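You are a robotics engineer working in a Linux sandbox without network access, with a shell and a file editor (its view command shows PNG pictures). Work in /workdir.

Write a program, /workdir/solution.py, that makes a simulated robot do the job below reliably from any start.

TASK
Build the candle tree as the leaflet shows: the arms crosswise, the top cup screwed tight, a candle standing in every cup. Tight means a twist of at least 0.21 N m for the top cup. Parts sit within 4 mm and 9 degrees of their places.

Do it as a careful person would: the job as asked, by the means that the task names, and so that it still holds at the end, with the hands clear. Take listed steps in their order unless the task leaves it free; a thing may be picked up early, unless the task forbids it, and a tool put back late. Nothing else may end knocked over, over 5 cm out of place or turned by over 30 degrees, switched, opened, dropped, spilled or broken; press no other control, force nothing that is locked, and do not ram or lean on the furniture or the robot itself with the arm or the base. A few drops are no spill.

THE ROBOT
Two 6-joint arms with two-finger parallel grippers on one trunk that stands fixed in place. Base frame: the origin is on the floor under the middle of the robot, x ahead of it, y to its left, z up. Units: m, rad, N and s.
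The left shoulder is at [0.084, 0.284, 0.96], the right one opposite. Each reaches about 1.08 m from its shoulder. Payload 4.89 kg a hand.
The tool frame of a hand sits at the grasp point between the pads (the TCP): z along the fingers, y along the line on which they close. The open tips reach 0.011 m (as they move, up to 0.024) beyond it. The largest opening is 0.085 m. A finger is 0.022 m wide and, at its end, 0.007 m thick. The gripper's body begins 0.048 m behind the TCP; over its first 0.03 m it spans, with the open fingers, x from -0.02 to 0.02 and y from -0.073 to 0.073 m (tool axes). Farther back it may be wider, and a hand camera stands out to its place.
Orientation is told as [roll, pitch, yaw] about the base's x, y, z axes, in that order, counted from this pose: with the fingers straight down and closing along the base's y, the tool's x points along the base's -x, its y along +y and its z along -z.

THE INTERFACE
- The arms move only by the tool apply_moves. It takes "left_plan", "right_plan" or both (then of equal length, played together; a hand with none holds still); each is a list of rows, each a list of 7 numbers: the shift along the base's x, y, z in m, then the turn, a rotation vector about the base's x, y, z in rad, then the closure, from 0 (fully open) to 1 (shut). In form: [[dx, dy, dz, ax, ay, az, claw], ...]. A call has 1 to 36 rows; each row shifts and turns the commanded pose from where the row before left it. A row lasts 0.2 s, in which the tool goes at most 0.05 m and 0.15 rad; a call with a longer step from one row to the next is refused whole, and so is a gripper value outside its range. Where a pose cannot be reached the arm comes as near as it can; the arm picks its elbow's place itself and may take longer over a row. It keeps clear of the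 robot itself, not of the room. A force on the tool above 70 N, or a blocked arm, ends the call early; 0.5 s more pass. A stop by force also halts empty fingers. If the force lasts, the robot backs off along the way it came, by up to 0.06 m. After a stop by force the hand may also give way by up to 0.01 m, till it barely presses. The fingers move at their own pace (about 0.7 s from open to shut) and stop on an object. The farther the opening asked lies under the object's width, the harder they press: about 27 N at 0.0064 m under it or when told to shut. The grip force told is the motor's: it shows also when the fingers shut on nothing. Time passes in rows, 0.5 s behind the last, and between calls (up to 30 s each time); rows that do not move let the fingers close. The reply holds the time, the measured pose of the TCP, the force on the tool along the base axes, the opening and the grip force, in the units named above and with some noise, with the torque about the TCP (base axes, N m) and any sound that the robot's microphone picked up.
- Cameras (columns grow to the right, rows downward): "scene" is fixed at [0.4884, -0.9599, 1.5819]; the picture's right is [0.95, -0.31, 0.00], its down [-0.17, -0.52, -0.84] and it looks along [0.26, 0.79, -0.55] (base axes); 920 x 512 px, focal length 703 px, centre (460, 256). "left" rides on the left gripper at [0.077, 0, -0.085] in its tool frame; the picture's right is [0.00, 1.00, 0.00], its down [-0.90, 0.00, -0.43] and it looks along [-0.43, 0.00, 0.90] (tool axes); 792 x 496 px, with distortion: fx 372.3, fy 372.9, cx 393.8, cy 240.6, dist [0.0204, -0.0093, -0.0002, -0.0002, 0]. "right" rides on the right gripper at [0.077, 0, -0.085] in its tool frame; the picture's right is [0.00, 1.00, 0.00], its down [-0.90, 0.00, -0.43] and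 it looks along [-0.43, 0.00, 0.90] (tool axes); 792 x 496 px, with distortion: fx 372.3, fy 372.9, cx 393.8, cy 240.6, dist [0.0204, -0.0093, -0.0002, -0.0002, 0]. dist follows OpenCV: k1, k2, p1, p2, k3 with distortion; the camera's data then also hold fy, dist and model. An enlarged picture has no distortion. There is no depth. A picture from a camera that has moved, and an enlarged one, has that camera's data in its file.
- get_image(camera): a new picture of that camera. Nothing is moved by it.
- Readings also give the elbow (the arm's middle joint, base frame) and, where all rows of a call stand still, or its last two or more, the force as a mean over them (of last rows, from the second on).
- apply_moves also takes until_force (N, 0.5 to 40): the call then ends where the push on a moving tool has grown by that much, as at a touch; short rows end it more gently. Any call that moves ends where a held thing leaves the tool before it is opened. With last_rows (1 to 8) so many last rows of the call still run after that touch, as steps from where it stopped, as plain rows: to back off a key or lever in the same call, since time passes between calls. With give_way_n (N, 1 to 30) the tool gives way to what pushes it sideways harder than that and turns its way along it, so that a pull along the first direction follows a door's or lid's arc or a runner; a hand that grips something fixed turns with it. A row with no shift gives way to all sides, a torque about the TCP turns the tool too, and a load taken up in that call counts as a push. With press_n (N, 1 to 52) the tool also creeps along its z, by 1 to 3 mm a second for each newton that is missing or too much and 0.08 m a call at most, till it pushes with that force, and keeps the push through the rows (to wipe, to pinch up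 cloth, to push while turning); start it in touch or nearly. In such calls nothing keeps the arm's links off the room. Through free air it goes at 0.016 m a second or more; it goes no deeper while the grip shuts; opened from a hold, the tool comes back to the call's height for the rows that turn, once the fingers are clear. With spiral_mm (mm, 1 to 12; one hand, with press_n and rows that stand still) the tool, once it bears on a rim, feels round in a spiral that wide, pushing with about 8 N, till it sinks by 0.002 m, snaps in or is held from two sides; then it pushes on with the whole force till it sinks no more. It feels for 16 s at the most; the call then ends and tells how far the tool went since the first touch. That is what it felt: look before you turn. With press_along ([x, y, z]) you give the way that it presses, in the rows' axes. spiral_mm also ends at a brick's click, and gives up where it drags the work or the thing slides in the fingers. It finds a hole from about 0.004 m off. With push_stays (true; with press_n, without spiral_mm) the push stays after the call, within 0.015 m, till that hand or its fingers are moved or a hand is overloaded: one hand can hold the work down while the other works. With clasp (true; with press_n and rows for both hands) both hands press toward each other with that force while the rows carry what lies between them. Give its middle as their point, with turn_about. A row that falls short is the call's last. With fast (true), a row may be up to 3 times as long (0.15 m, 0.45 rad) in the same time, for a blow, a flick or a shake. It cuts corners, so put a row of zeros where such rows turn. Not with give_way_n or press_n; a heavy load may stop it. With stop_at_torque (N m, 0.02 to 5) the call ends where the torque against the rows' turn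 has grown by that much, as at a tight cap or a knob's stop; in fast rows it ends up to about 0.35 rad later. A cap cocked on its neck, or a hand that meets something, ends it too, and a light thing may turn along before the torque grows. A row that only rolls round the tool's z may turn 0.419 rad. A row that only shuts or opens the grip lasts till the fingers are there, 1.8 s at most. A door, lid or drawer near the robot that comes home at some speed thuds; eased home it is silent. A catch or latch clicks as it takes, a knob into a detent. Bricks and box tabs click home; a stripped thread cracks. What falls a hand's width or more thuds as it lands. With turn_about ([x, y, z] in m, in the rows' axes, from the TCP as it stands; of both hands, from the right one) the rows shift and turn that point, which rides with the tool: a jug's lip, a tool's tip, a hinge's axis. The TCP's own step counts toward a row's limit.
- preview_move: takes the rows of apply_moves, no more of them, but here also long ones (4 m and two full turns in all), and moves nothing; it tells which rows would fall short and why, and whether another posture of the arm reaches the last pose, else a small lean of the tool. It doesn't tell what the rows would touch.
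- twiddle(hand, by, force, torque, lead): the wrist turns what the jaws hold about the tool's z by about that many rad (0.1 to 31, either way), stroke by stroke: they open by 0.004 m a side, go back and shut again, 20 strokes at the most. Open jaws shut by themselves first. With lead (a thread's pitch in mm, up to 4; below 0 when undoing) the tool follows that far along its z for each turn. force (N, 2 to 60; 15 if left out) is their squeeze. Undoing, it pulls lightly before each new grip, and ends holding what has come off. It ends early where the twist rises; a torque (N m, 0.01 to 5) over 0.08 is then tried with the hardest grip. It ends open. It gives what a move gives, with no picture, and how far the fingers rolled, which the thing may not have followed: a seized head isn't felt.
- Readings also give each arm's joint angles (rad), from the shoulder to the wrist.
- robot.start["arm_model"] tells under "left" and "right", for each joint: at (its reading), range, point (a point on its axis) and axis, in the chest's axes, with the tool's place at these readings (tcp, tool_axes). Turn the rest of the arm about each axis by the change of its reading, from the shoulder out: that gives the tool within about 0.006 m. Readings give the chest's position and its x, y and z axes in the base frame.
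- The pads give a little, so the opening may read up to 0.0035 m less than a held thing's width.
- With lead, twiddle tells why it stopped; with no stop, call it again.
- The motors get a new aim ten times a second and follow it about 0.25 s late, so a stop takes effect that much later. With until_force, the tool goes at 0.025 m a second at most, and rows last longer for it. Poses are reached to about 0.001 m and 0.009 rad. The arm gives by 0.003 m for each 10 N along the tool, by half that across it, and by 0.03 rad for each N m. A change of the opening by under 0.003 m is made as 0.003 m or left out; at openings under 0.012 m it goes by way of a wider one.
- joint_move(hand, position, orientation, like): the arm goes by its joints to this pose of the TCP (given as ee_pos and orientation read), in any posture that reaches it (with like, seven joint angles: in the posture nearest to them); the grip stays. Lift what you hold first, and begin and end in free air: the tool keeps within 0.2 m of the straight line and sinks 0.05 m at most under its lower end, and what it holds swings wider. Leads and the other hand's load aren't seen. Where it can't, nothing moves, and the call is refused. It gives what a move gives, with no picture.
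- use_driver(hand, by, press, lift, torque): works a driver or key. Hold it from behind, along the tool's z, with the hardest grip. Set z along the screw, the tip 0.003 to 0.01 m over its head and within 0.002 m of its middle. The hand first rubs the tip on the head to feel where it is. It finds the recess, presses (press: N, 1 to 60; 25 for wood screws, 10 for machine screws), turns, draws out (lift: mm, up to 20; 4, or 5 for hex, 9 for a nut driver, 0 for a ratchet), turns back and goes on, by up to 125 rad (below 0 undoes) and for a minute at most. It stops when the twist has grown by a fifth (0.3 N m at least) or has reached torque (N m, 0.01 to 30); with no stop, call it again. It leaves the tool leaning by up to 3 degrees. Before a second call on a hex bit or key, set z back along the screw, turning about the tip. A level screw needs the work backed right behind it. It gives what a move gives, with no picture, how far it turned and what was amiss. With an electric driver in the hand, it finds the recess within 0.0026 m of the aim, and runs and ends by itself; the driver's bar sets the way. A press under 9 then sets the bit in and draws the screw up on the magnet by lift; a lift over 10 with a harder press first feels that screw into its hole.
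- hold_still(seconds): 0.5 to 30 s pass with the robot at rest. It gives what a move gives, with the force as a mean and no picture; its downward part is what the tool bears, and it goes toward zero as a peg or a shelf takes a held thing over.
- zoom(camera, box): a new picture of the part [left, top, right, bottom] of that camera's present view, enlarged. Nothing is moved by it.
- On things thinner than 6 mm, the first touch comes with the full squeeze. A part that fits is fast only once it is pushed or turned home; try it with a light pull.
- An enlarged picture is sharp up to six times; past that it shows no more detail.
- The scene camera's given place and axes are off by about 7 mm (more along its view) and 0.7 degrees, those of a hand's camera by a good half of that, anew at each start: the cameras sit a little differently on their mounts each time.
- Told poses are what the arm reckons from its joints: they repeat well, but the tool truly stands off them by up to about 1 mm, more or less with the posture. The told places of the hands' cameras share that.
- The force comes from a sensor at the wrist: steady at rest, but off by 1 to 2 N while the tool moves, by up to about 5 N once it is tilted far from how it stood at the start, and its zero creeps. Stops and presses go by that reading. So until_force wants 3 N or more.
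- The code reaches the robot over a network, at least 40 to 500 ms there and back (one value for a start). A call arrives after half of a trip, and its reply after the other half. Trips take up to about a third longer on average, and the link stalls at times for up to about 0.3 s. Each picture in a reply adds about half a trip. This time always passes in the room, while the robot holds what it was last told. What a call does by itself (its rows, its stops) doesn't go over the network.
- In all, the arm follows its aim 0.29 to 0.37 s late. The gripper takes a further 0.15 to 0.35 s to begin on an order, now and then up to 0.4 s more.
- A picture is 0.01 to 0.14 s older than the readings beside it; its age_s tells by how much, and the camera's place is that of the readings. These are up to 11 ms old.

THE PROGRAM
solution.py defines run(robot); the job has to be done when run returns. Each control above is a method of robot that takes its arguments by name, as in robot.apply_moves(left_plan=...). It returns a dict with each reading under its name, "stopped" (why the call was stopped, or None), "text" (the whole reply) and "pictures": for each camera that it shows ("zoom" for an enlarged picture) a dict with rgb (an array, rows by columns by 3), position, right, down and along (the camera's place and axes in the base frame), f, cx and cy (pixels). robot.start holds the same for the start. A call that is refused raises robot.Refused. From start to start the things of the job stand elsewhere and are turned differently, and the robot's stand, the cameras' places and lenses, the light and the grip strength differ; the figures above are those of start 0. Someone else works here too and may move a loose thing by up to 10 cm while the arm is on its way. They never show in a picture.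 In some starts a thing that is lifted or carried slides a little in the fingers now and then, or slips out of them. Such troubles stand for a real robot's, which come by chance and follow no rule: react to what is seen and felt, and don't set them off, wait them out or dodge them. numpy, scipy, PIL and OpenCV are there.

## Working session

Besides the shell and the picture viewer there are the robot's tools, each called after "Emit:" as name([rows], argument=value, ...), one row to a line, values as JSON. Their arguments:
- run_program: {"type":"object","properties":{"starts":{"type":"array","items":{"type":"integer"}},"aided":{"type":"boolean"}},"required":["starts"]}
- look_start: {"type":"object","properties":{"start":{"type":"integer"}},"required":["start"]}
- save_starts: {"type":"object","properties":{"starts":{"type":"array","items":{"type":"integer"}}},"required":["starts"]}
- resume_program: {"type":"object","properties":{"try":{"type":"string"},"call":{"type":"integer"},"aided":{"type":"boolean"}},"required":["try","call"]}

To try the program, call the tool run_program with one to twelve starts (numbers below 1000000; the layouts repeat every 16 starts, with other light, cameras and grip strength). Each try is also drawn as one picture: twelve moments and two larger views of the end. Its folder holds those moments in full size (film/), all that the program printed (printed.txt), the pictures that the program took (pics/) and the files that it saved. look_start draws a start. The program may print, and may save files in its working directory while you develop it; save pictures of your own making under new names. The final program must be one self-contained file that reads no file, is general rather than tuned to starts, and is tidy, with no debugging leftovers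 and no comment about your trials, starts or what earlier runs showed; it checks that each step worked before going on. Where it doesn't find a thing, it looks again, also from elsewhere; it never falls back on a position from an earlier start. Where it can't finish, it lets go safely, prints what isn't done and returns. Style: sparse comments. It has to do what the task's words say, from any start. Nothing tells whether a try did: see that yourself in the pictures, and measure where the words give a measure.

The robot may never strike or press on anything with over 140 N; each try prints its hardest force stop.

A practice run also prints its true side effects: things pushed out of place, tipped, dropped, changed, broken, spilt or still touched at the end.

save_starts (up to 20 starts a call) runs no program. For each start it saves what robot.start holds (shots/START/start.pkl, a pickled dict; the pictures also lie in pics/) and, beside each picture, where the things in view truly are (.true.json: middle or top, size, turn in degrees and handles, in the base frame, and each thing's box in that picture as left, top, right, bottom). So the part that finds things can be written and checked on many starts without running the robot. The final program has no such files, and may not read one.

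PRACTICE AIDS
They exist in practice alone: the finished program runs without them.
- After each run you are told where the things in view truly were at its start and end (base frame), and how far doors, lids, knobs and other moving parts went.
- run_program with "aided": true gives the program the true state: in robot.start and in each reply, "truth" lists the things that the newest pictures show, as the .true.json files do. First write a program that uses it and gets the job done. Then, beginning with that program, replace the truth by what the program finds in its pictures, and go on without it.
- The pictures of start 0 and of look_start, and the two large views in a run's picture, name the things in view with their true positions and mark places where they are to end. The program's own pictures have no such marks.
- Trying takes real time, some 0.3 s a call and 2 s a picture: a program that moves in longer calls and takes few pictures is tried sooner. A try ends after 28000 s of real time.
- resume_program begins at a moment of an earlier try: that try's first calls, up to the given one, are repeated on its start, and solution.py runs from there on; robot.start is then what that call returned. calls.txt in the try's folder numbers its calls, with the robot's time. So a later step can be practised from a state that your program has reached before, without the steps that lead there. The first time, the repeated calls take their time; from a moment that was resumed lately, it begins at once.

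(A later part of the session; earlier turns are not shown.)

```bash
cd /workdir && for s in 17 18; do echo "=== $s"; grep -v "^      " runs/014_start$s/log.txt | grep -B7 -A14 "TROUBLE" | cut -c1-330; done
```

```text
=== 17
  tree [('foot', 0.67, [0.3, 0.0, -0.2], -0.0), ('bead', 0.68, [-0.3, -0.0, -0.1], 0.0), ('long arm', 0.71, [0.2, 0.4, -0.3], 0.0)]
  base [err [ 0.2 -0.4 -0.6] yaw 1.0 lean 0.1 true 0]
  lower short 1.1 [-0.486  0.199]
  tree [('foot', 0.63, [-0.0, 0.2, 0.1], 0.0), ('bead', 0.56, [-0.1, -0.1, -0.0], 0.0), ('long arm', 0.7, [0.3, 0.1, -0.1], 0.1), ('bead', 0.66, [-0.1, 0.2, 0.2], 0.0)]
  placed 0.66 [err [ 0.2  0.  -0.8] lean 0.1 true 0]
take medium arm left 0.046 tilt 12 0.048 [0.818 0.457 0.74 ] 
  loose medium arm 0.11 [-2.018 -0.227 -0.021] -2.9 [err [-26.8 -82.9   0. ] yaw -2.4 lean 0.0 true 0]
TROUBLE the medium arm is not where it was
  tree [('foot', 0.75, [-0.7, -0.0, 0.2], -0.0), ('bead', 0.77, [-0.0, -0.0, 0.0], 0.0), ('long arm', 0.7, [-0.8, -1.0, 0.4], 0.1), ('bead', 0.75, [-0.1, 0.1, 0.1], -0.0)]
  stock [('foot', 0.75), ('bead', 0.77), ('long arm', 0.7), ('bead', 0.75), ('medium arm', 0.12), ('short arm', 0.69), ('candle', 0.79), ('candle', 0.77), ('candle', 0.77), ('candle', 0.79), ('candle', 0.79), ('candle', 0.77), ('candle', 0.69), ('top cup', 0.75), ('bead', 0.67)]
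find medium arm [(0.72, array([0.843, 0.54 , 0.745]), 0), (0.49, array([0.833, 0.538, 0.754]), 90)]
things [('foot', [0.853, 0.148, 0.739], 68, 0), ('leaflet', [1.01, 0.198, 0.739], -101, 0), ('short arm', [0.95, 0.53, 0.74], -137, 0), ('candle', [0.801, -0.254, 0.745], 0, 0), ('candle', [0.801, -0.086, 0.745], 0, 0), ('candle', [0.857, -0.226, 0.745], 0, 0), ('candle', [0.857, -0.114, 0.745], 0, 0), ('candle', [0.801, -0.142,
take medium arm left 0.046 tilt 12 0.048 [0.843 0.54  0.739] 
  loose medium arm 0.78 [ 0.441  0.103 -0.034] -0.1 [err [ 0.7  0.3 -0. ] yaw -0.0 lean 0.0 true 0]
  loose medium arm 0.74 [-0.002  0.032 -0.06 ] -0.0 [err [ 0.7  0.3 -0.1] yaw -0.1 lean 0.0 true 0]
  held medium arm 0.75 [-0.265 -0.232  0.108] [-0.011 -0.15   0.13 ] [err [-0.2 -0.8 -1.2] yaw 0.3 lean 0.3 true 0]
  tree [('foot', 0.68, [0.3, -0.3, 0.1], 0.0), ('bead', 0.43, [0.1, -0.1, 0.0], 0.0), ('long arm', 0.73, [-0.1, -0.1, 0.1], 0.0), ('bead', 0.7, [0.0, -0.0, 0.1], -0.0)]
  held medium arm 0.75 [ 0.012 -0.017 -0.054] [-0.006 -0.013  0.012] [err [-0.1 -0.6 -1.4] yaw -0.3 lean 0.3 true 0]
  tree [('foot', 0.71, [0.0, 0.1, 0.0], 0.0), ('bead', 0.43, [-0.0, -0.1, 0.0], -0.0), ('long arm', 0.74, [0.1, 0.0, -0.0], -0.0), ('bead', 0.7, [-0.1, -0.0, 0.1], 0.0)]
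  base [err [-0.2 -0.4 -0.2] yaw 1.0 lean 0.1 true 0]
  lower short 0.1 [0.321 0.045]
  tree [('foot', 0.72, [0.0, -0.1, -0.2], -0.0), ('long arm', 0.73, [-0.1, 0.0, 0.0], 0.0), ('bead', 0.4, [0.0, -0.2, 0.0], -0.0), ('medium arm', 0.73, [0.3, 0.1, -0.0], -0.3)]
--
  tree [('foot', 0.61, [-0.1, -1.1, -0.1], -0.0), ('long arm', 0.23, [-0.2, -0.7, -0.1], 0.2), ('bead', 0.42, [-0.1, 0.2, -0.0], -0.0), ('medium arm', 0.19, [-0.1, 0.7, -0.0], 0.5), ('bead', 0.52, [-0.6, 0.1, -0.0], -0.0), ('short arm', 0.4, [-0.7, 0.6, -0.1], -2.1), ('top cup', 0.72, [0.4, -0.3, 0.1], 0.0)]
  placed 0.72 [err [ 0.4 -0.1 -0.4] lean 0.1 true 0]
take candle left 0.047 tilt 12 0.04 [ 0.801 -0.086  0.745] 
  loose candle 0.69 [ 1.121 -0.482 -0.05 ] 0.0 [err [ 0.5 -0.6 -1. ] lean 0.0 true 0]
  loose candle 0.71 [ 0.46  -0.257  0.051] 0.0 [err [ 0.9 -0.8 -1. ] lean 0.0 true 0]
  held candle 0.65 [-0.124 -0.004 -0.372] [-0.103 -0.391  0.136] [err [ 1.   1.3 -1. ] lean 0.8 true 0]
  tree [('foot', 0.56, [-0.3, -0.8, -0.1], 0.0), ('long arm', 0.22, [0.0, -0.3, -0.0], 0.3), ('medium arm', 0.21, [0.0, 0.0, 0.0], 2.1), ('short arm', 0.4, [-0.6, -1.0, -0.1], -1.4)]
TROUBLE the long arm is not where it was
  held candle 0.67 [-0.289 -0.383 -0.245] [-0.234  0.581  0.307] [err [ 1.  -1.1 -0.9] lean 0.9 true 1]
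  lower short 0.7 [ 0.472 -0.01 ]
  loose candle 0.7 [-0.084  0.077  0.03 ] -0.0 [err [ 0.9  0.1 -1.2] lean 0.0 true 0]
  tree [('foot', 0.74, [0.1, 0.2, 0.1], -0.0), ('bead', 0.63, [-0.6, 0.0, -0.1], 0.0), ('long arm', 0.26, [0.5, -0.7, 0.2], -0.3), ('bead', 0.62, [-0.4, -0.3, -0.2], 0.0), ('medium arm', 0.3, [0.9, 1.3, -0.5], 1.3), ('bead', 0.71, [-0.2, 0.1, -0.1], 0.0), ('short arm', 0.71, [1.3, 0.3, 0.4], -7.2), ('top cup', 0.71, [-0.2, 0.3, 
  tree [('foot', 0.74, [0.1, 0.1, -0.1], 0.0), ('bead', 0.52, [0.1, -0.4, -0.0], -0.0), ('long arm', 0.67, [-0.1, 0.2, 0.1], 0.0), ('bead', 0.5, [-0.1, -0.2, -0.1], -0.0), ('medium arm', 0.7, [-0.2, -0.1, 0.1], -0.0), ('bead', 0.6, [-0.3, -0.0, 0.2], 0.0), ('short arm', 0.39, [0.8, -0.1, -0.3], 3.1), ('top cup', 0.66, [-0.2, 0.1
  tree [('foot', 0.8, [-0.5, 0.1, 0.6], 0.0), ('bead', 0.72, [-0.2, 0.3, -0.1], -0.0), ('long arm', 0.72, [-0.0, -0.1, -0.2], -0.2), ('bead', 0.66, [0.0, 0.2, -0.2], -0.0), ('medium arm', 0.71, [-0.2, -0.2, 0.4], -0.1), ('bead', 0.71, [0.3, 0.1, -0.1], -0.0), ('short arm', 0.7, [-0.6, 0.1, 0.6], 7.6), ('top cup', 0.72, [0.2, 0.0
  stock [('foot', 0.8), ('bead', 0.72), ('long arm', 0.72), ('bead', 0.66), ('medium arm', 0.71), ('bead', 0.71), ('short arm', 0.7), ('top cup', 0.72), ('candle', 0.79), ('candle', 0.76), ('candle', 0.78), ('candle', 0.77), ('candle', 0.75), ('candle', 0.7), ('candle', 0.68)]
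things [('foot', [0.854, 0.147, 0.739], 56, 0), ('leaflet', [1.01, 0.198, 0.739], -101, 0), ('candle', [0.801, -0.254, 0.745], 0, 0), ('candle', [0.857, -0.226, 0.745], 0, 0), ('candle', [0.857, -0.114, 0.745], 0, 0), ('candle', [0.801, -0.142, 0.745], 0, 0), ('candle', [0.857, -0.17, 0.745], 0, 0), ('candle', [0.801, -0.198, 0.
take candle left 0.049 tilt 0 0.04 [0.634 0.206 0.739] 
  loose candle 0.71 [ 0.705 -0.845 -0.001] -0.0 [err [ 0.3  0.5 -1. ] lean 0.0 true 0]
  loose candle 0.71 [ 0.417 -0.575 -0.014] -0.0 [err [ 0.7 -0.1 -1. ] lean 0.0 true 0]
  held candle 0.68 [ 0.039 -0.259 -0.036] [-0.189 -0.514 -0.005] [err [ 1.   0.3 -1.4] lean 0.6 true 0]
  tree [('foot', 0.57, [0.3, -0.1, -0.2], -0.0), ('bead', 0.37, [-0.1, 0.3, -0.0], 0.0), ('long arm', 0.74, [0.0, 0.2, -0.1], 0.0), ('bead', 0.54, [0.3, 0.2, -0.0], 0.0), ('medium arm', 0.66, [0.1, 0.1, -0.0], -0.1), ('short arm', 0.75, [-0.2, -0.1, -0.1], -0.2), ('top cup', 0.52, [-0.1, -0.3, 0.1], -0.0)]
  held candle 0.71 [ 0.197 -0.138 -0.264] [-0.166  0.123 -0.004] [err [ 0.6 -0.  -1. ] lean 0.8 true 1]
=== 18
  tree [('foot', 0.77, [0.0, 0.0, -0.0], -0.0), ('bead', 0.52, [-0.1, 0.1, -0.0], -0.0), ('long arm', 0.79, [0.0, 0.0, -0.0], 0.0), ('bead', 0.65, [-0.1, 0.2, -0.0], -0.0), ('medium arm', 0.79, [0.0, 0.0, 0.1], -0.0)]
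  base [err [ 0.4  0.4 -0.7] yaw -1.0 lean 0.1 true 0]
  lower short 1.0 [-0.472  0.091]
  tree [('foot', 0.76, [0.0, -0.0, 0.1], -0.0), ('bead', 0.39, [-0.1, 0.0, -0.0], -0.0), ('long arm', 0.77, [-0.0, 0.1, -0.1], -0.0), ('bead', 0.5, [0.0, 0.1, 0.0], 0.0), ('medium arm', 0.79, [-0.0, -0.0, -0.1], 0.0), ('bead', 0.71, [0.0, -0.3, 0.2], -0.0)]
  placed 0.71 [err [ 0.4  0.1 -0.9] lean 0.1 true 0]
take short arm left 0.047 tilt 12 0.048 [0.96  0.545 0.739] 
  loose short arm 0.1 [-0.599  0.573  0.003] -0.0 [err [68.5 12.7 -0.7] yaw 0.2 lean 0.0 true 0]
TROUBLE the short arm is not where it was
  tree [('foot', 0.8, [0.2, -0.0, -0.3], -0.0), ('bead', 0.76, [0.2, 0.1, -0.1], 0.0), ('long arm', 0.74, [0.1, -0.2, 0.3], -0.0), ('bead', 0.7, [-0.0, 0.0, -0.0], 0.0), ('medium arm', 0.73, [0.0, -0.0, 0.1], -0.0), ('bead', 0.79, [0.1, 0.1, 0.0], 0.0)]
  stock [('foot', 0.8), ('bead', 0.76), ('long arm', 0.74), ('bead', 0.7), ('medium arm', 0.73), ('bead', 0.79), ('short arm', 0.17), ('candle', 0.76), ('candle', 0.76), ('candle', 0.77), ('candle', 0.77), ('candle', 0.77), ('candle', 0.76), ('candle', 0.76), ('top cup', 0.73)]
find short arm [(0.79, array([0.89 , 0.533, 0.745]), 0), (0.49, array([0.887, 0.527, 0.76 ]), 180)]
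things [('leaflet', [1.04, 0.085, 0.74], -101, 0), ('candle', [0.859, -0.115, 0.745], 0, 0), ('candle', [0.859, -0.227, 0.745], 0, 0), ('candle', [0.859, -0.171, 0.745], 0, 0), ('candle', [0.803, -0.087, 0.745], 0, 0), ('candle', [0.803, -0.143, 0.745], 0, 0), ('candle', [0.803, -0.255, 0.745], 0, 0), ('candle', [0.803, -0.199, 
take short arm left 0.049 tilt 0 0.048 [0.89  0.533 0.739] 
  loose short arm 0.79 [ 0.233 -0.064  0.231] -0.1 [err [-0.4 -0.  -0.3] yaw -0.4 lean 0.0 true 0]
  loose short arm 0.8 [-0.19   0.072 -0.124] -0.0 [err [-0.6  0.  -0.5] yaw -0.4 lean 0.0 true 0]
TROUBLE the short arm slipped out of the left hand
  tree [('foot', 0.75, [-0.1, -0.2, 0.1], 0.0), ('bead', 0.7, [0.2, -0.1, -0.1], 0.0), ('long arm', 0.76, [-0.0, 0.0, 0.3], 0.0), ('bead', 0.71, [-0.1, -0.0, -0.1], -0.0), ('medium arm', 0.75, [0.1, -0.0, -0.1], 0.0), ('bead', 0.74, [0.1, -0.2, 0.0], 0.0)]
  stock [('foot', 0.75), ('bead', 0.7), ('long arm', 0.76), ('bead', 0.71), ('medium arm', 0.75), ('bead', 0.74), ('candle', 0.74), ('candle', 0.74), ('candle', 0.76), ('candle', 0.76), ('candle', 0.73), ('candle', 0.76), ('candle', 0.75), ('top cup', 0.73)]
find short arm [(0.75, array([0.891, 0.331, 0.745]), 0), (0.56, array([1.085, 0.715, 0.754]), 90)]
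things [('leaflet', [1.04, 0.085, 0.74], -101, 0), ('candle', [0.859, -0.115, 0.745], 0, 0), ('candle', [0.859, -0.227, 0.745], 0, 0), ('candle', [0.859, -0.171, 0.745], 0, 0), ('candle', [0.803, -0.087, 0.745], 0, 0), ('candle', [0.803, -0.143, 0.745], 0, 0), ('candle', [0.803, -0.255, 0.745], 0, 0), ('candle', [0.803, -0.199, 
take short arm left 0.049 tilt 0 0.048 [0.891 0.331 0.739] 
  loose short arm 0.81 [ 0.197 -0.053  0.044] -0.1 [err [-0.2  0.1 -0.5] yaw 0.4 lean 0.0 true 0]
  loose short arm 0.8 [ 0.178  0.16  -0.067] 0.0 [err [-0.   0.3 -0.6] yaw 0.4 lean 0.0 true 0]
  held short arm 0.8 [-0.232 -0.05   0.015] [ 0.031 -0.236 -0.173] [err [ 0.3  0.7 -1.5] yaw 0.5 lean 0.4 true 0]
  tree [('foot', 0.7, [-0.5, 0.3, 0.2], 0.0), ('long arm', 0.59, [-0.2, -0.0, -0.1], 0.2), ('bead', 0.44, [0.1, -0.1, 0.0], 0.0), ('medium arm', 0.78, [-0.0, 0.1, 0.1], -0.0), ('bead', 0.7, [-0.2, 0.1, 0.1], 0.0)]
  held short arm 0.8 [ 0.018 -0.031 -0.02 ] [0.011 0.021 0.017] [err [-0.3  0.5 -1.4] yaw -0.0 lean 0.4 true 0]
  tree [('foot', 0.75, [0.1, 0.0, -0.0], 0.0), ('long arm', 0.6, [-0.2, 0.2, -0.2], -0.3), ('bead', 0.43, [0.0, -0.0, 0.0], -0.0), ('medium arm', 0.8, [-0.0, 0.0, 0.1], -0.0), ('bead', 0.71, [-0.1, 0.0, 0.1], 0.0)]
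  base [err [ 0.1  0.5 -0.7] yaw -1.0 lean 0.1 true 0]
  lower short -0.0 [-0.057 -0.218]
  tree [('foot', 0.78, [-0.1, -0.1, 0.0], -0.0), ('long arm', 0.56, [0.4, 0.4, -0.0], 0.2), ('medium arm', 0.79, [-0.0, -0.0, -0.0], -0.0), ('bead', 0.44, [0.1, 0.1, 0.0], -0.0), ('short arm', 0.8, [-0.2, 0.1, 0.1], -0.1)]
--
  tree [('foot', 0.68, [0.8, -0.6, -0.1], -0.0), ('long arm', 0.1, [0.1, 0.0, 0.0], -0.6), ('medium arm', 0.27, [-0.4, 1.4, -0.1], -2.3), ('bead', 0.42, [-0.1, 0.0, -0.0], -0.0), ('short arm', 0.41, [0.9, 0.6, -0.1], -2.5), ('top cup', 0.76, [-0.1, -0.6, 0.1], -0.0)]
  placed 0.76 [err [-0.5 -0.  -0.7] lean 0.1 true 0]
take candle right 0.043 tilt 24 0.04 [ 0.859 -0.115  0.745] 
  loose candle 0.69 [ 1.212 -0.746  0.02 ] -0.0 [err [ 2.1 -1.4 -0.9] lean 0.0 true 0]
  loose candle 0.68 [ 0.698 -0.223 -0.006] 0.0 [err [ 2.8 -1.6 -0.9] lean 0.0 true 0]
  held candle 0.7 [-0.479 -0.237  0.01 ] [-0.02   0.122  0.036] [err [ 1.9  1.3 -0.9] lean 0.2 true 0]
  tree [('foot', 0.73, [1.0, -1.5, -0.2], -0.0), ('bead', 0.5, [-0.3, 0.1, 0.1], -0.0), ('long arm', 0.28, [0.4, -0.2, 0.0], -1.1), ('bead', 0.57, [-0.0, -0.2, -0.1], -0.0), ('medium arm', 0.76, [-0.2, -0.6, -0.3], -5.6), ('bead', 0.38, [-0.4, -0.2, -0.1], -0.0), ('short arm', 0.74, [-0.7, -0.1, -0.2], -5.9), ('top cup', 0.65, [
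TROUBLE the long arm is not where it was
  held candle 0.74 [ 0.043 -0.257  0.021] [-0.08   0.035  0.206] [err [ 2.8  0.5 -0.8] lean 0.3 true 0]
  lower short 0.8 [0.629 0.431]
  loose candle 0.75 [-0.096 -0.677 -0.003] -0.0 [err [ 1.9  0.3 -1.4] lean 0.0 true 0]
  tree [('foot', 0.79, [-0.2, 0.9, -0.2], -0.0), ('bead', 0.74, [-0.1, 0.1, -0.0], 0.0), ('long arm', 0.38, [0.6, 0.3, -0.1], -2.0), ('bead', 0.71, [0.1, 0.2, -0.0], -0.0), ('medium arm', 0.76, [0.3, -0.7, 0.1], -0.2), ('bead', 0.68, [-0.4, 0.2, -0.1], 0.0), ('short arm', 0.74, [-0.0, -0.3, 0.1], 0.1), ('top cup', 0.76, [-0.1, 0
  tree [('foot', 0.76, [0.1, 0.0, 0.1], 0.0), ('bead', 0.71, [-0.1, -0.1, 0.0], -0.0), ('long arm', 0.77, [-0.2, -0.0, 0.1], -0.0), ('bead', 0.67, [-0.1, -0.0, -0.1], 0.0), ('medium arm', 0.76, [-0.2, -0.0, -0.1], -0.0), ('bead', 0.7, [-0.0, -0.1, -0.1], -0.0), ('short arm', 0.78, [-0.2, -0.0, -0.1], 0.0), ('top cup', 0.76, [-0.
  tree [('foot', 0.81, [0.1, -0.5, -1.1], -0.0), ('bead', 0.75, [-0.0, 0.1, -0.1], 0.0), ('long arm', 0.74, [0.2, 0.3, -0.2], 0.0), ('bead', 0.71, [0.0, 0.0, -0.0], 0.0), ('medium arm', 0.76, [0.0, -0.2, -0.1], -0.2), ('bead', 0.67, [-0.3, 0.2, -0.1], -0.0), ('short arm', 0.75, [0.4, 0.0, -0.1], -0.1), ('top cup', 0.76, [0.3, -0
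  stock [('foot', 0.81), ('bead', 0.75), ('long arm', 0.74), ('bead', 0.71), ('medium arm', 0.76), ('bead', 0.67), ('short arm', 0.75), ('top cup', 0.76), ('candle', 0.76), ('candle', 0.78), ('candle', 0.78), ('candle', 0.76), ('candle', 0.76), ('candle', 0.77), ('candle', 0.71)]
things [('leaflet', [1.04, 0.085, 0.74], -101, 0), ('candle', [0.859, -0.227, 0.745], 0, 0), ('candle', [0.859, -0.171, 0.745], 0, 0), ('candle', [0.803, -0.087, 0.745], 0, 0), ('candle', [0.803, -0.143, 0.745], 0, 0), ('candle', [0.803, -0.255, 0.745], 0, 0), ('candle', [0.803, -0.199, 0.745], 0, 0), ('rack', [0.831, -0.171, 0.
take candle right 0.045 tilt 24 0.04 [ 0.803 -0.087  0.745] 
  loose candle 0.71 [ 1.756 -0.52   0.07 ] -0.0 [err [ 2.5 -1.4 -0.9] lean 0.0 true 0]
  loose candle 0.73 [0.176 0.126 0.071] -0.0 [err [ 2.7 -1.3 -0.8] lean 0.0 true 0]
  held candle 0.72 [ 2.408 -0.249  2.48 ] [-0.06  -1.663  0.136] [err [ 1.5  0.4 -0.6] lean 1.9 true 1]
  tree [('foot', 0.76, [0.3, -0.9, 0.0], -0.0), ('bead', 0.55, [-0.1, 0.1, 0.1], -0.0), ('long arm', 0.75, [0.0, -0.0, -0.2], -0.1), ('bead', 0.56, [0.0, -0.1, -0.0], -0.0), ('medium arm', 0.72, [-0.1, 0.3, 0.2], 0.1), ('bead', 0.34, [0.1, -0.0, -0.0], 0.0), ('short arm', 0.71, [-0.0, 0.2, 0.1], -0.1), ('top cup', 0.73, [-0.1, 0
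  held candle 0.73 [ 0.335 -0.041  0.179] [-0.004 -0.283  0.005] [err [ 1.2  0.5 -0.3] lean 1.7 true 1]
```

```bash
cd /workdir && for s in 19 24; do echo "=== $s"; grep -v "^      " runs/014_start$s/log.txt | grep -B42 -A6 "TROUBLE.*does not go" | grep -v "^  tree" | cut -c1-230; done
```

```text
=== 19
  lower short 58.2 [-0.195  0.466]
  lower short 57.1 [-0.195  0.766]
  lower short -0.5 [0.526 0.867]
  placed 0.76 [err [0.5 0.4 1.2] yaw -0.1 lean 0.1 true 0]
take bead left 0.042 tilt 36 0.052000000000000005 [1.047 0.314 0.741] 
  loose bead 0.68 [-0.842  0.089  0.379] -0.0 [err [-0.   1.7  1.3] lean 0.0 true 0]
  loose bead 0.74 [-0.49   0.004  0.058] -0.0 [err [-0.5  1.7  1.3] lean 0.0 true 0]
  held bead 0.6 [-0.839  0.125  0.008] [ 0.008  2.517 -0.046] [err [ 2.5  0.6 -0.5] lean 2.5 true 1]
  held bead 0.64 [-0.326 -0.078  0.149] [ 0.011  3.394 -0.056] [err [ 2.8  0.5 -0.1] lean 5.9 true 1]
  base [err [-0.2  0.7  1.4] yaw 0.0 lean 0.1 true 0]
  lower short 57.3 [ 1.666 -0.327]
  lower short 57.2 [ 1.663 -0.334]
  lower short 57.8 [ 1.446 -0.221]
  lower short 58.5 [ 1.272 -0.376]
  lower short 58.7 [ 1.377 -0.197]
  lower short 59.2 [ 1.432 -0.29 ]
  held bead 0.64 [-0.01   0.01  -0.272] [-0.008  1.824  0.047] [err [ 2.2  0.6 -0.2] lean 2.0 true 7]
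  held bead 0.63 [ 0.045  0.047 -0.028] [-0.004  0.262  0.019] [err [ 1.7  0.5 -0.4] lean 1.9 true 7]
  base [err [-0.3  0.7  1.1] yaw 0.0 lean 0.1 true 0]
  lower short 60.9 [ 0.715 -0.127]
  lower short 60.9 [ 0.715 -0.127]
  lower short 61.3 [ 0.685 -0.106]
  lower short 62.5 [ 0.41  -0.062]
  lower short 64.2 [0.529 0.25 ]
  lower short 60.5 [ 0.565 -0.12 ]
  lower short 60.4 [ 0.572 -0.097]
  held bead 0.62 [ 0.039 -0.078 -0.092] [-0.003 -0.145  0.026] [err [1.8 0.8 0.1] lean 0.2 true 9]
  held bead 0.63 [-0.093  0.115  0.159] [-0.004 -0.422  0.014] [err [ 2.1 -0.1 -0.4] lean 0.9 true 9]
  base [err [0.6 0.6 1.2] yaw 0.0 lean 0.1 true 0]
  lower short 59.7 [ 0.802 -0.18 ]
  lower short 59.6 [ 0.777 -0.212]
  lower short 60.1 [ 0.799 -0.081]
  lower short 60.6 [ 0.922 -0.128]
  lower short 60.8 [0.894 0.042]
  lower short 59.6 [ 0.954 -0.067]
TROUBLE the bead does not go to its place
  held bead 0.62 [-0.126 -0.088  0.338] [ 0.006  1.011 -0.032] [err [ 2.4 -0.  -0.4] lean 1.4 true 8]
  lower short 0.9 [-0.077  0.133]
  loose bead 0.68 [ 0.929 -0.097  0.487] 0.0 [err [-0.1  0.9  0.8] lean 0.0 true 0]
  stock [('foot', 0.77), ('bead', 0.73), ('long arm', 0.77), ('medium arm', 0.79), ('short arm', 0.79), ('candle', 0.77), ('candle', 0.78), ('candle', 0.77), ('candle', 0.77), ('candle', 0.76), ('candle', 0.7), ('candle', 0.76), (
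things [('foot', [0.792, 0.064, 0.74], 72, 0), ('leaflet', [1.073, 0.051, 0.742], -91, 0), ('medium arm', [0.674, 0.347, 0.741], 81, 0), ('short arm', [0.813, 0.328, 0.741], 176, 0), ('candle', [0.802, -0.135, 0.747], 0, 0), ('can
=== 24
  held long arm 0.75 [-0.185 -0.026  0.22 ] [-0.007 -0.038  0.034] [err [ 0.   1.6 -1.6] yaw 0.1 lean 0.6 true 0]
  base [err [-0.3 -0.4 -0.1] yaw 0.0 lean 0.1 true 0]
  lower short 100.5 [-0.123  0.718]
  lower short 98.8 [-0.323  0.818]
  lower short 94.0 [-0.111  0.818]
  lower short 90.2 [-0.037  0.739]
  lower short 86.3 [0.087 0.889]
  lower short 85.8 [0.218 0.917]
  lower short 85.4 [0.946 0.839]
  lower short 86.7 [0.062 0.655]
  lower short 84.7 [0.766 1.352]
  lower short 84.9 [0.667 1.263]
  lower short 85.6 [0.14 0.72]
  held long arm 0.75 [ 0.071  0.026 -0.016] [ 0.02  -0.015  0.041] [err [ 0.5  0.6 -1.4] yaw 0.1 lean 0.7 true 1]
  held long arm 0.76 [-0.042 -0.03   0.008] [0.023 0.01  0.03 ] [err [ 0.2  1.  -1.5] yaw 0.0 lean 0.2 true 1]
  base [err [-0.1 -0.7  0.1] yaw 0.0 lean 0.1 true 0]
  lower short 90.1 [-0.206  0.707]
  lower short 86.3 [0.594 0.407]
  lower short 86.2 [0.407 0.533]
  lower short 84.4 [1.001 1.193]
  lower short 83.2 [1.323 1.345]
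  lower short 85.3 [0.538 0.872]
  lower short 84.3 [0.824 1.134]
  lower short 85.6 [-0.135  0.565]
  held long arm 0.75 [ 0.057  0.048 -0.073] [-0.002 -0.011 -0.015] [err [ 0.3  1.  -1. ] yaw -0.2 lean 0.6 true 1]
  held long arm 0.76 [-0.065 -0.055  0.103] [ 0.013 -0.01   0.055] [err [ 0.7  1.  -1.4] yaw 0.3 lean 0.2 true 1]
  base [err [-0.5 -1.3  0. ] yaw 0.0 lean 0.1 true 0]
  lower short 100.6 [0.711 0.657]
  lower short 100.3 [0.403 0.829]
  lower short 88.8 [0.853 0.743]
  lower short 84.7 [1.222 1.545]
  lower short 84.3 [1.504 1.413]
  lower short 85.6 [0.61  0.981]
  lower short 83.7 [1.553 1.543]
  lower short 83.9 [1.465 1.568]
  lower short 85.5 [0.503 1.213]
TROUBLE the long arm does not go to its place
  held long arm 0.76 [-0.023  0.076 -0.061] [ 0.021 -0.021 -0.071] [err [ 0.7  0.1 -0.9] yaw 0.3 lean 0.3 true 1]
  lower short -0.8 [ 0.295 -0.182]
  loose long arm 0.73 [-0.98  -0.876  0.061] 0.2 [err [ 0.  -0.9 -0.1] yaw 0.2 lean 0.0 true 0]
  stock [('foot', 0.78), ('bead', 0.78), ('medium arm', 0.75), ('short arm', 0.73), ('candle', 0.77), ('candle', 0.75), ('candle', 0.75), ('candle', 0.77), ('candle', 0.73), ('candle', 0.67), ('candle', 0.77), ('top cup', 0.77), (
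things [('leaflet', [1.02, 0.077, 0.741], -95, 0), ('medium arm', [0.709, 0.495, 0.74], 63, 0), ('short arm', [0.853, 0.375, 0.74], -95, 0), ('candle', [0.802, -0.137, 0.746], 0, 0), ('candle', [0.857, -0.165, 0.746], 0, 0), ('can
```

```bash
cd /workdir && grep -n "TROUBLE\|take long arm" runs/014_start24/log.txt; awk '/take long arm/{c++} c==1' runs/014_start24/log.txt | head -75 | cut -c1-260
```

```text
193:take long arm right 0.043 tilt 30 0.048 [0.67  0.226 0.739] 
323:TROUBLE the long arm does not go to its place
364:take long arm right 0.043 tilt 30 0.048 [0.669 0.154 0.74 ] 
683:TROUBLE the long arm is not where it was
take long arm right 0.043 tilt 30 0.048 [0.67  0.226 0.739] 
      #114 t=267.0 r apply n=1  p=[ 0.419 -0.419  1.05 ] F=[-0.1  0.5  0.3] M=[-0.07 -0.02  0.  ] gap=0.0484 
      #115 t=271.9 l apply n=19  p=[0.42  0.419 1.05 ] F=[0.3 0.3 0. ] M=[-0.04  0.05  0.01] gap=0.0532 
      #116 t=277.5 r apply n=23  p=[0.67  0.217 0.815] F=[-1.  -0.4  0.3] M=[-0.01 -0.21 -0.09] gap=0.0484 
      #117 get_image right wall 469 cpu 52
      settled by [-1.616  0.023  0.546]
  loose long arm 0.77 [-0.499  0.592  0.11 ] 0.1 [err [-0.9 -0.   0.1] yaw -0.2 lean 0.0 true 0]
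      #118 t=279.8 r apply n=4  p=[0.671 0.219 0.817] F=[-0.3  0.   0.2] M=[-0.04 -0.11 -0.03] gap=0.0484 
      #119 t=281.6 r apply n=4  p=[0.668 0.218 0.816] F=[-0.6  0.3  0.2] M=[-0.07 -0.16 -0.05] gap=0.0484 
      #120 t=283.5 r apply n=4  p=[0.669 0.219 0.816] F=[-0.6  0.1  0.6] M=[-0.08 -0.16 -0.05] gap=0.0484 
      #121 t=286.6 r apply n=11 {'until_force': 6} p=[0.668 0.218 0.766] F=[-0.5  0.5  0.6] M=[-0.13 -0.14 -0.04] gap=0.0484 
      #122 get_image right wall 476 cpu 52
      settled by [-1.734  0.26   0.296]
  loose long arm 0.75 [-0.117  0.658 -0.197] -0.1 [err [-1.1  0.6 -0.1] yaw -0.3 lean 0.0 true 0]
      #123 t=289.0 r apply n=4  p=[0.67  0.219 0.766] F=[-0.5  0.6  0.3] M=[-0.13 -0.15 -0.06] gap=0.0484 
      #124 t=290.7 r apply n=4  p=[0.668 0.22  0.766] F=[-0.4  0.7  0.5] M=[-0.16 -0.13 -0.04] gap=0.0484 
      #125 t=292.4 r apply n=1  p=[0.667 0.219 0.766] F=[-0.8 -0.7  1.3] M=[-0.07 -0.09 -0.04] gap=0.028 
      #126 t=294.4 r apply n=5  p=[0.668 0.219 0.802] F=[-0.3  0.4 -1.2] M=[-0.05 -0.13 -0.05] gap=0.028 
      #127 t=298.6 r apply n=16  p=[0.781 0.003 0.947] F=[-0.1  0.2  0. ] M=[-0.1  -0.05 -0.04] gap=0.028 
      #128 get_image right wall 489 cpu 52
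      settled by [-1.279  0.315  0.087]
  held long arm 0.76 [ 0.215 -0.84   0.91 ] [ 0.035 -0.451 -0.097] [err [-0.  1. -1.] yaw 0.1 lean 0.2 true 0]
  tree [('foot', 0.63, [-1.0, 0.5, 0.0], 0.0), ('bead', 0.56, [0.4, -0.1, 0.1], -0.0)]
      #129 t=301.4 r apply n=6  p=[ 0.814 -0.012  0.944] F=[-0.5  0.  -0.3] M=[-0.07 -0.11 -0.05] gap=0.028 
      #130 get_image right wall 494 cpu 52
      settled by [-1.128  0.29   0.273]
  held long arm 0.75 [-0.185 -0.026  0.22 ] [-0.007 -0.038  0.034] [err [ 0.   1.6 -1.6] yaw 0.1 lean 0.6 true 0]
  tree [('foot', 0.67, [0.1, -0.1, -0.0], 0.0), ('bead', 0.56, [0.0, 0.1, 0.0], 0.0)]
  base [err [-0.3 -0.4 -0.1] yaw 0.0 lean 0.1 true 0]
      #131 t=303.8 r apply n=4  p=[ 0.812 -0.011  0.94 ] F=[-0.4 -0.8  0.3] M=[ 0.01 -0.09 -0.01] gap=0.028 
      #132 t=305.7 r apply n=4  p=[ 0.811 -0.011  0.94 ] F=[-0.2 -0.2  0. ] M=[-0.04 -0.07 -0.03] gap=0.028 
      #133 t=307.4 r apply n=4  p=[ 0.81  -0.011  0.94 ] F=[ 0.4 -0.2 -0.5] M=[-0.02 -0.01  0.03] gap=0.028 
      #134 t=309.6 r apply n=36 {'until_force': 4} p=[ 0.811 -0.011  0.928] F=[0.3 0.  0.4] M=[ 0.   -0.07 -0.01] gap=0.028 ["stopped in row 7 (right hand): the force on the tool changed by as much as was asked; the commanded pose now lies on the row's line, a
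  lower short 100.5 [-0.123  0.718]
      #135 t=311.1 r apply n=36 {'until_force': 4} p=[ 0.81  -0.011  0.926] F=[ 0.3  0.  -0.6] M=[ 0.03 -0.1  -0.01] gap=0.028 ["stopped in row 3 (right hand): the force on the tool changed by as much as was asked; the commanded pose now lies on the row's line
  lower short 98.8 [-0.323  0.818]
      #136 t=312.8 r apply n=35 {'until_force': 4} p=[ 0.811 -0.011  0.921] F=[ 1.6  2.  -0.5] M=[ 0.   -0.12 -0.03] gap=0.028 ["stopped in row 4 (right hand): the force on the tool changed by as much as was asked; the commanded pose now lies on the row's line
  lower short 94.0 [-0.111  0.818]
      #137 t=314.4 r apply n=34 {'until_force': 4} p=[ 0.811 -0.011  0.917] F=[-0.2  0.1 -0.8] M=[ 0.02 -0.13 -0.02] gap=0.028 ["stopped in row 4 (right hand): the force on the tool changed by as much as was asked; the commanded pose now lies on the row's line
  lower short 90.2 [-0.037  0.739]
      #138 t=316.1 r apply n=33 {'until_force': 4} p=[ 0.811 -0.011  0.914] F=[0.3 0.1 0.3] M=[-0.01 -0.13 -0.03] gap=0.028 ["stopped in row 4 (right hand): the force on the tool changed by as much as was asked; the commanded pose now lies on the row's line, a
  lower short 86.3 [0.087 0.889]
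      #139 t=317.6 r apply n=31 {'until_force': 4} p=[ 0.811 -0.011  0.913] F=[1.5 0.3 0.5] M=[-0.06 -0.06  0.01] gap=0.028 ["stopped in row 3 (right hand): the force on the tool changed by as much as was asked; the commanded pose now lies on the row's line, a
  lower short 85.8 [0.218 0.917]
      #140 t=319.0 r apply n=2  p=[ 0.811 -0.011  0.915] F=[-0.1  2.4 -0.4] M=[ 0.05 -0.15 -0.03] gap=0.028 
      #141 t=320.7 r apply n=32 {'until_force': 4} p=[ 0.812 -0.011  0.913] F=[0.7 2.  0.5] M=[-0.03 -0.1  -0.05] gap=0.028 ["stopped in row 3 (right hand): the force on the tool changed by as much as was asked; the commanded pose now lies on the row's line, a
  lower short 85.4 [0.946 0.839]
      #142 t=322.1 r apply n=2  p=[ 0.81  -0.011  0.915] F=[ 2.6  2.3 -0.7] M=[ 0.08 -0.08  0.01] gap=0.028 
      #143 t=323.5 r apply n=32 {'until_force': 4} p=[ 0.81  -0.011  0.914] F=[1.5 3.5 0.9] M=[ 0.09 -0.1   0.02] gap=0.028 ["stopped in row 3 (right hand): the force on the tool changed by as much as was asked; the commanded pose now lies on the row's line, a
  lower short 86.7 [0.062 0.655]
      #144 t=324.9 r apply n=2  p=[ 0.811 -0.011  0.915] F=[-0.8 -0.7 -0.3] M=[ 0.03 -0.13 -0.01] gap=0.028 
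      #145 t=326.6 r apply n=32 {'until_force': 4} p=[ 0.811 -0.01   0.912] F=[1.3 0.  0.3] M=[-0.01 -0.08  0.  ] gap=0.028 ["stopped in row 4 (right hand): the force on the tool changed by as much as was asked; the commanded pose now lies on the row's line, a
  lower short 84.7 [0.766 1.352]
      #146 t=327.9 r apply n=31 {'until_force': 4} p=[ 0.811 -0.01   0.912] F=[ 1.  -0.3  0.7] M=[-0.01 -0.07  0.  ] gap=0.028 ["stopped in row 2 (right hand): the force on the tool changed by as much as was asked; the commanded pose now lies on the row's line
  lower short 84.9 [0.667 1.263]
      #147 t=329.2 r apply n=2  p=[ 0.81  -0.011  0.914] F=[2.3 2.9 0.7] M=[ 0.13 -0.16 -0.02] gap=0.028 
      #148 t=330.8 r apply n=32 {'until_force': 4} p=[ 0.811 -0.011  0.913] F=[2.1 2.2 0.5] M=[ 0.1  -0.16 -0.01] gap=0.028 ["stopped in row 3 (right hand): the force on the tool changed by as much as was asked; the commanded pose now lies on the row's line, a
  lower short 85.6 [0.14 0.72]
      #149 t=332.8 r apply n=5  p=[ 0.81  -0.013  0.945] F=[ 0.  -0.3 -0.7] M=[ 0.02 -0.07 -0.02] gap=0.028 
      #150 t=335.1 r apply n=6  p=[0.779 0.003 0.949] F=[-0.9 -0.5 -0.1] M=[ 0.03 -0.17 -0.04] gap=0.028 
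      #151 get_image right wall 540 cpu 53
      settled by [-1.269  0.162  0.403]
  held long arm 0.75 [ 0.071  0.026 -0.016] [ 0.02  -0.015  0.041] [err [ 0.5  0.6 -1.4] yaw 0.1 lean 0.7 true 1]
  tree [('foot', 0.66, [0.3, -0.2, 0.1], 0.0), ('bead', 0.59, [0.1, -0.0, 0.0], 0.0)]
      #152 t=337.9 r apply n=6  p=[ 0.811 -0.012  0.944] F=[-0.5 -0.2  0. ] M=[-0.06 -0.11 -0.03] gap=0.028 
      #153 get_image right wall 544 cpu 53
      settled by [-0.818 -0.073  0.316]
  held long arm 0.76 [-0.042 -0.03   0.008] [0.023 0.01  0.03 ] [err [ 0.2  1.  -1.5] yaw 0.0 lean 0.2 true 1]
  tree [('foot', 0.7, [-0.2, -0.2, 0.1], 0.0), ('bead', 0.6, [0.1, 0.1, 0.0], 0.0)]
  base [err [-0.1 -0.7  0.1] yaw 0.0 lean 0.1 true 0]
      #154 t=340.4 r apply n=4  p=[ 0.813 -0.011  0.94 ] F=[-0.1 -0.2 -0.4] M=[-0.03 -0.06  0.01] gap=0.028 
      #155 t=342.3 r apply n=4  p=[ 0.811 -0.011  0.941] F=[-0.2 -0.5 -0.3] M=[ 0.01 -0.1  -0.01] gap=0.028 
      #156 t=344.1 r apply n=4  p=[ 0.811 -0.011  0.941] F=[-0.3 -0.2 -0.2] M=[-0.03 -0.09 -0.02] gap=0.028 
      #157 t=347.0 r apply n=36 {'until_force': 4} p=[ 0.811 -0.011  0.918] F=[ 0.   0.5 -0.8] M=[ 0.01 -0.14 -0.06] gap=0.028 ["stopped in row 10 (right hand): the force on the tool changed by as much as was asked; the commanded pose now lies on the row's lin
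  lower short 90.1 [-0.206  0.707]
```

```bash
cd /workdir && awk '/take bead left 0.042 tilt 36/{c++} c==1' runs/014_start19/log.txt | head -60 | cut -c1-260
```

```text
take bead left 0.042 tilt 36 0.052000000000000005 [1.047 0.314 0.741] 
      #94 t=238.7 l apply n=1  p=[0.79  0.056 0.941] F=[ 0.6 -0.9  0. ] M=[0.12 0.09 0.1 ] gap=0.052 
      #95 t=245.7 l apply n=30  p=[1.04  0.314 0.817] F=[-2.   0.9  0.8] M=[-0.07 -0.11 -0.02] gap=0.052 
      #96 get_image left wall 438 cpu 52
      settled by [0.4   0.136 0.169]
  loose bead 0.68 [-0.842  0.089  0.379] -0.0 [err [-0.   1.7  1.3] lean 0.0 true 0]
      #97 t=247.9 l apply n=4  p=[1.04  0.313 0.817] F=[-2.   0.8  0.9] M=[-0.06 -0.12 -0.01] gap=0.052 
      #98 t=249.7 l apply n=4  p=[1.04  0.314 0.818] F=[-2.4  1.1  0.9] M=[-0.09 -0.16 -0.04] gap=0.052 
      #99 t=251.5 l apply n=4  p=[1.04  0.314 0.818] F=[-1.9  1.4  1. ] M=[-0.13 -0.09 -0.06] gap=0.052 
      #100 t=254.9 l apply n=12 {'until_force': 6} p=[1.04  0.314 0.767] F=[-1.8  1.   1.2] M=[-0.08 -0.07 -0.03] gap=0.052 
      #101 get_image left wall 446 cpu 52
      settled by [0.279 0.151 0.069]
  loose bead 0.74 [-0.49   0.004  0.058] -0.0 [err [-0.5  1.7  1.3] lean 0.0 true 0]
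      #102 t=257.1 l apply n=4  p=[1.039 0.313 0.768] F=[-1.9  0.7  1. ] M=[-0.05 -0.08 -0.02] gap=0.052 
      #103 t=259.6 l apply n=1  p=[1.039 0.313 0.768] F=[-1.7  0.9  1. ] M=[-0.07 -0.06 -0.03] gap=0.0317 
      #104 t=261.6 l apply n=5  p=[1.039 0.313 0.803] F=[-2.1  1.2  0.8] M=[-0.1  -0.12 -0.05] gap=0.0307 
      #105 t=266.4 l apply n=19  p=[0.796 0.099 0.949] F=[-2.2  1.6  0.8] M=[-0.13 -0.14 -0.04] gap=0.0307 
      #106 get_image left wall 461 cpu 53
      settled by [-0.054 -0.142  0.18 ]
  held bead 0.6 [-0.839  0.125  0.008] [ 0.008  2.517 -0.046] [err [ 2.5  0.6 -0.5] lean 2.5 true 1]
  tree [('foot', 0.67, [-0.1, 0.1, 0.2], -0.0), ('long arm', 0.8, [-0.1, 0.1, 0.1], 0.0)]
      #107 t=269.1 l apply n=6  p=[0.786 0.066 0.944] F=[-2.4  1.8  0.5] M=[-0.17 -0.18 -0.05] gap=0.0307 
      #108 get_image left wall 465 cpu 53
      settled by [ 0.055 -0.03   0.303]
  held bead 0.64 [-0.326 -0.078  0.149] [ 0.011  3.394 -0.056] [err [ 2.8  0.5 -0.1] lean 5.9 true 1]
  tree [('foot', 0.71, [-0.3, 0.3, 0.1], -0.0), ('long arm', 0.81, [0.3, -0.1, -0.1], -0.0)]
  base [err [-0.2  0.7  1.4] yaw 0.0 lean 0.1 true 0]
      #109 t=271.7 l apply n=5  p=[0.783 0.066 0.939] F=[-2.3  1.7  1. ] M=[-0.13 -0.1  -0.04] gap=0.0307 
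      #110 t=273.4 l apply n=4  p=[0.783 0.066 0.939] F=[-2.5  1.8  1. ] M=[-0.14 -0.12 -0.05] gap=0.0307 
      #111 t=275.1 l apply n=4  p=[0.784 0.066 0.94 ] F=[-2.5  1.7  1. ] M=[-0.12 -0.13 -0.03] gap=0.0307 
      #112 t=279.4 l apply n=36 {'until_force': 4} p=[0.785 0.066 0.896] F=[-1.7  1.4  1.7] M=[-0.12 -0.08 -0.03] gap=0.0307 ["stopped in row 17 (left hand): the force on the tool changed by as much as was asked; the commanded pose now lies on the row's line, 
  lower short 57.3 [ 1.666 -0.327]
      #113 t=280.7 l apply n=22 {'until_force': 4} p=[0.785 0.066 0.896] F=[-1.8  1.4  1.9] M=[-0.16 -0.09 -0.04] gap=0.0307 ["stopped in row 3 (left hand): the force on the tool changed by as much as was asked; the commanded pose now lies on the row's line, a
  lower short 57.2 [ 1.663 -0.334]
      #114 t=282.1 l apply n=2  p=[0.785 0.065 0.898] F=[-2.3  1.4  1. ] M=[-0.11 -0.07 -0.06] gap=0.0307 
      #115 t=283.5 l apply n=22 {'until_force': 4} p=[0.785 0.065 0.896] F=[-2.1  1.8  1.6] M=[-0.15 -0.11 -0.06] gap=0.0307 ["stopped in row 3 (left hand): the force on the tool changed by as much as was asked; the commanded pose now lies on the row's line, a
  lower short 57.8 [ 1.446 -0.221]
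      #116 t=284.9 l apply n=2  p=[0.785 0.067 0.898] F=[ 1.3 -0.2  0.5] M=[-0.14 -0.17 -0.01] gap=0.0307 
      #117 t=286.3 l apply n=22 {'until_force': 4} p=[0.785 0.066 0.897] F=[ 1.2  0.9 -0.1] M=[-0.18 -0.09 -0.09] gap=0.0307 ["stopped in row 3 (left hand): the force on the tool changed by as much as was asked; the commanded pose now lies on the row's line, a
  lower short 58.5 [ 1.272 -0.376]
      #118 t=287.7 l apply n=2  p=[0.785 0.066 0.9  ] F=[-0.3 -1.3  0. ] M=[-0.17 -0.12 -0.08] gap=0.0307 
      #119 t=289.1 l apply n=23 {'until_force': 4} p=[0.785 0.066 0.897] F=[-0.2 -0.9 -0.7] M=[-0.17 -0.13 -0.09] gap=0.0307 ["stopped in row 4 (left hand): the force on the tool changed by as much as was asked; the commanded pose now lies on the row's line, a
  lower short 58.7 [ 1.377 -0.197]
      #120 t=290.5 l apply n=2  p=[0.784 0.066 0.9  ] F=[-0.4  3.4  0.1] M=[-0.11 -0.12 -0.04] gap=0.0307 
      #121 t=292.2 l apply n=23 {'until_force': 4} p=[0.785 0.066 0.897] F=[-0.8  3.5  1. ] M=[-0.16 -0.11 -0.09] gap=0.0307 ["stopped in row 4 (left hand): the force on the tool changed by as much as was asked; the commanded pose now lies on the row's line, a
  lower short 59.2 [ 1.432 -0.29 ]
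      #122 t=294.3 l apply n=6  p=[0.784 0.065 0.944] F=[-2.8  1.9  0.9] M=[-0.13 -0.15 -0.05] gap=0.0307 
      #123 t=296.5 l apply n=6  p=[0.793 0.099 0.947] F=[-2.6  1.6  0.8] M=[-0.12 -0.15 -0.04] gap=0.0307 
      #124 get_image left wall 507 cpu 53
      settled by [ 0.086 -0.021 -0.07 ]
  held bead 0.64 [-0.01   0.01  -0.272] [-0.008  1.824  0.047] [err [ 2.2  0.6 -0.2] lean 2.0 true 7]
  tree [('foot', 0.67, [-0.3, 0.2, -0.1], -0.0), ('long arm', 0.81, [-0.1, -0.1, -0.1], -0.2)]
      #125 t=299.2 l apply n=6  p=[0.784 0.066 0.944] F=[-2.4  1.9  0.8] M=[-0.15 -0.13 -0.07] gap=0.0307 
      #126 get_image left wall 512 cpu 53
      settled by [ 0.24  -0.126  0.042]
  held bead 0.63 [ 0.045  0.047 -0.028] [-0.004  0.262  0.019] [err [ 1.7  0.5 -0.4] lean 1.9 true 7]
  tree [('foot', 0.71, [0.1, -0.2, -0.1], -0.0), ('long arm', 0.81, [-0.1, 0.2, 0.1], -0.0)]
  base [err [-0.3  0.7  1.1] yaw 0.0 lean 0.1 true 0]
      #127 t=301.5 l apply n=4  p=[0.784 0.066 0.939] F=[-2.7  1.9  1.2] M=[-0.13 -0.1  -0.05] gap=0.0307 
      #128 t=305.4 l apply n=36 {'until_force': 4} p=[0.784 0.066 0.899] F=[-2.2  2.   2.1] M=[-0.17 -0.14 -0.08] gap=0.0307 ["stopped in row 16 (left hand): the force on the tool changed by as much as was asked; the commanded pose now lies on the row's line, 
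```

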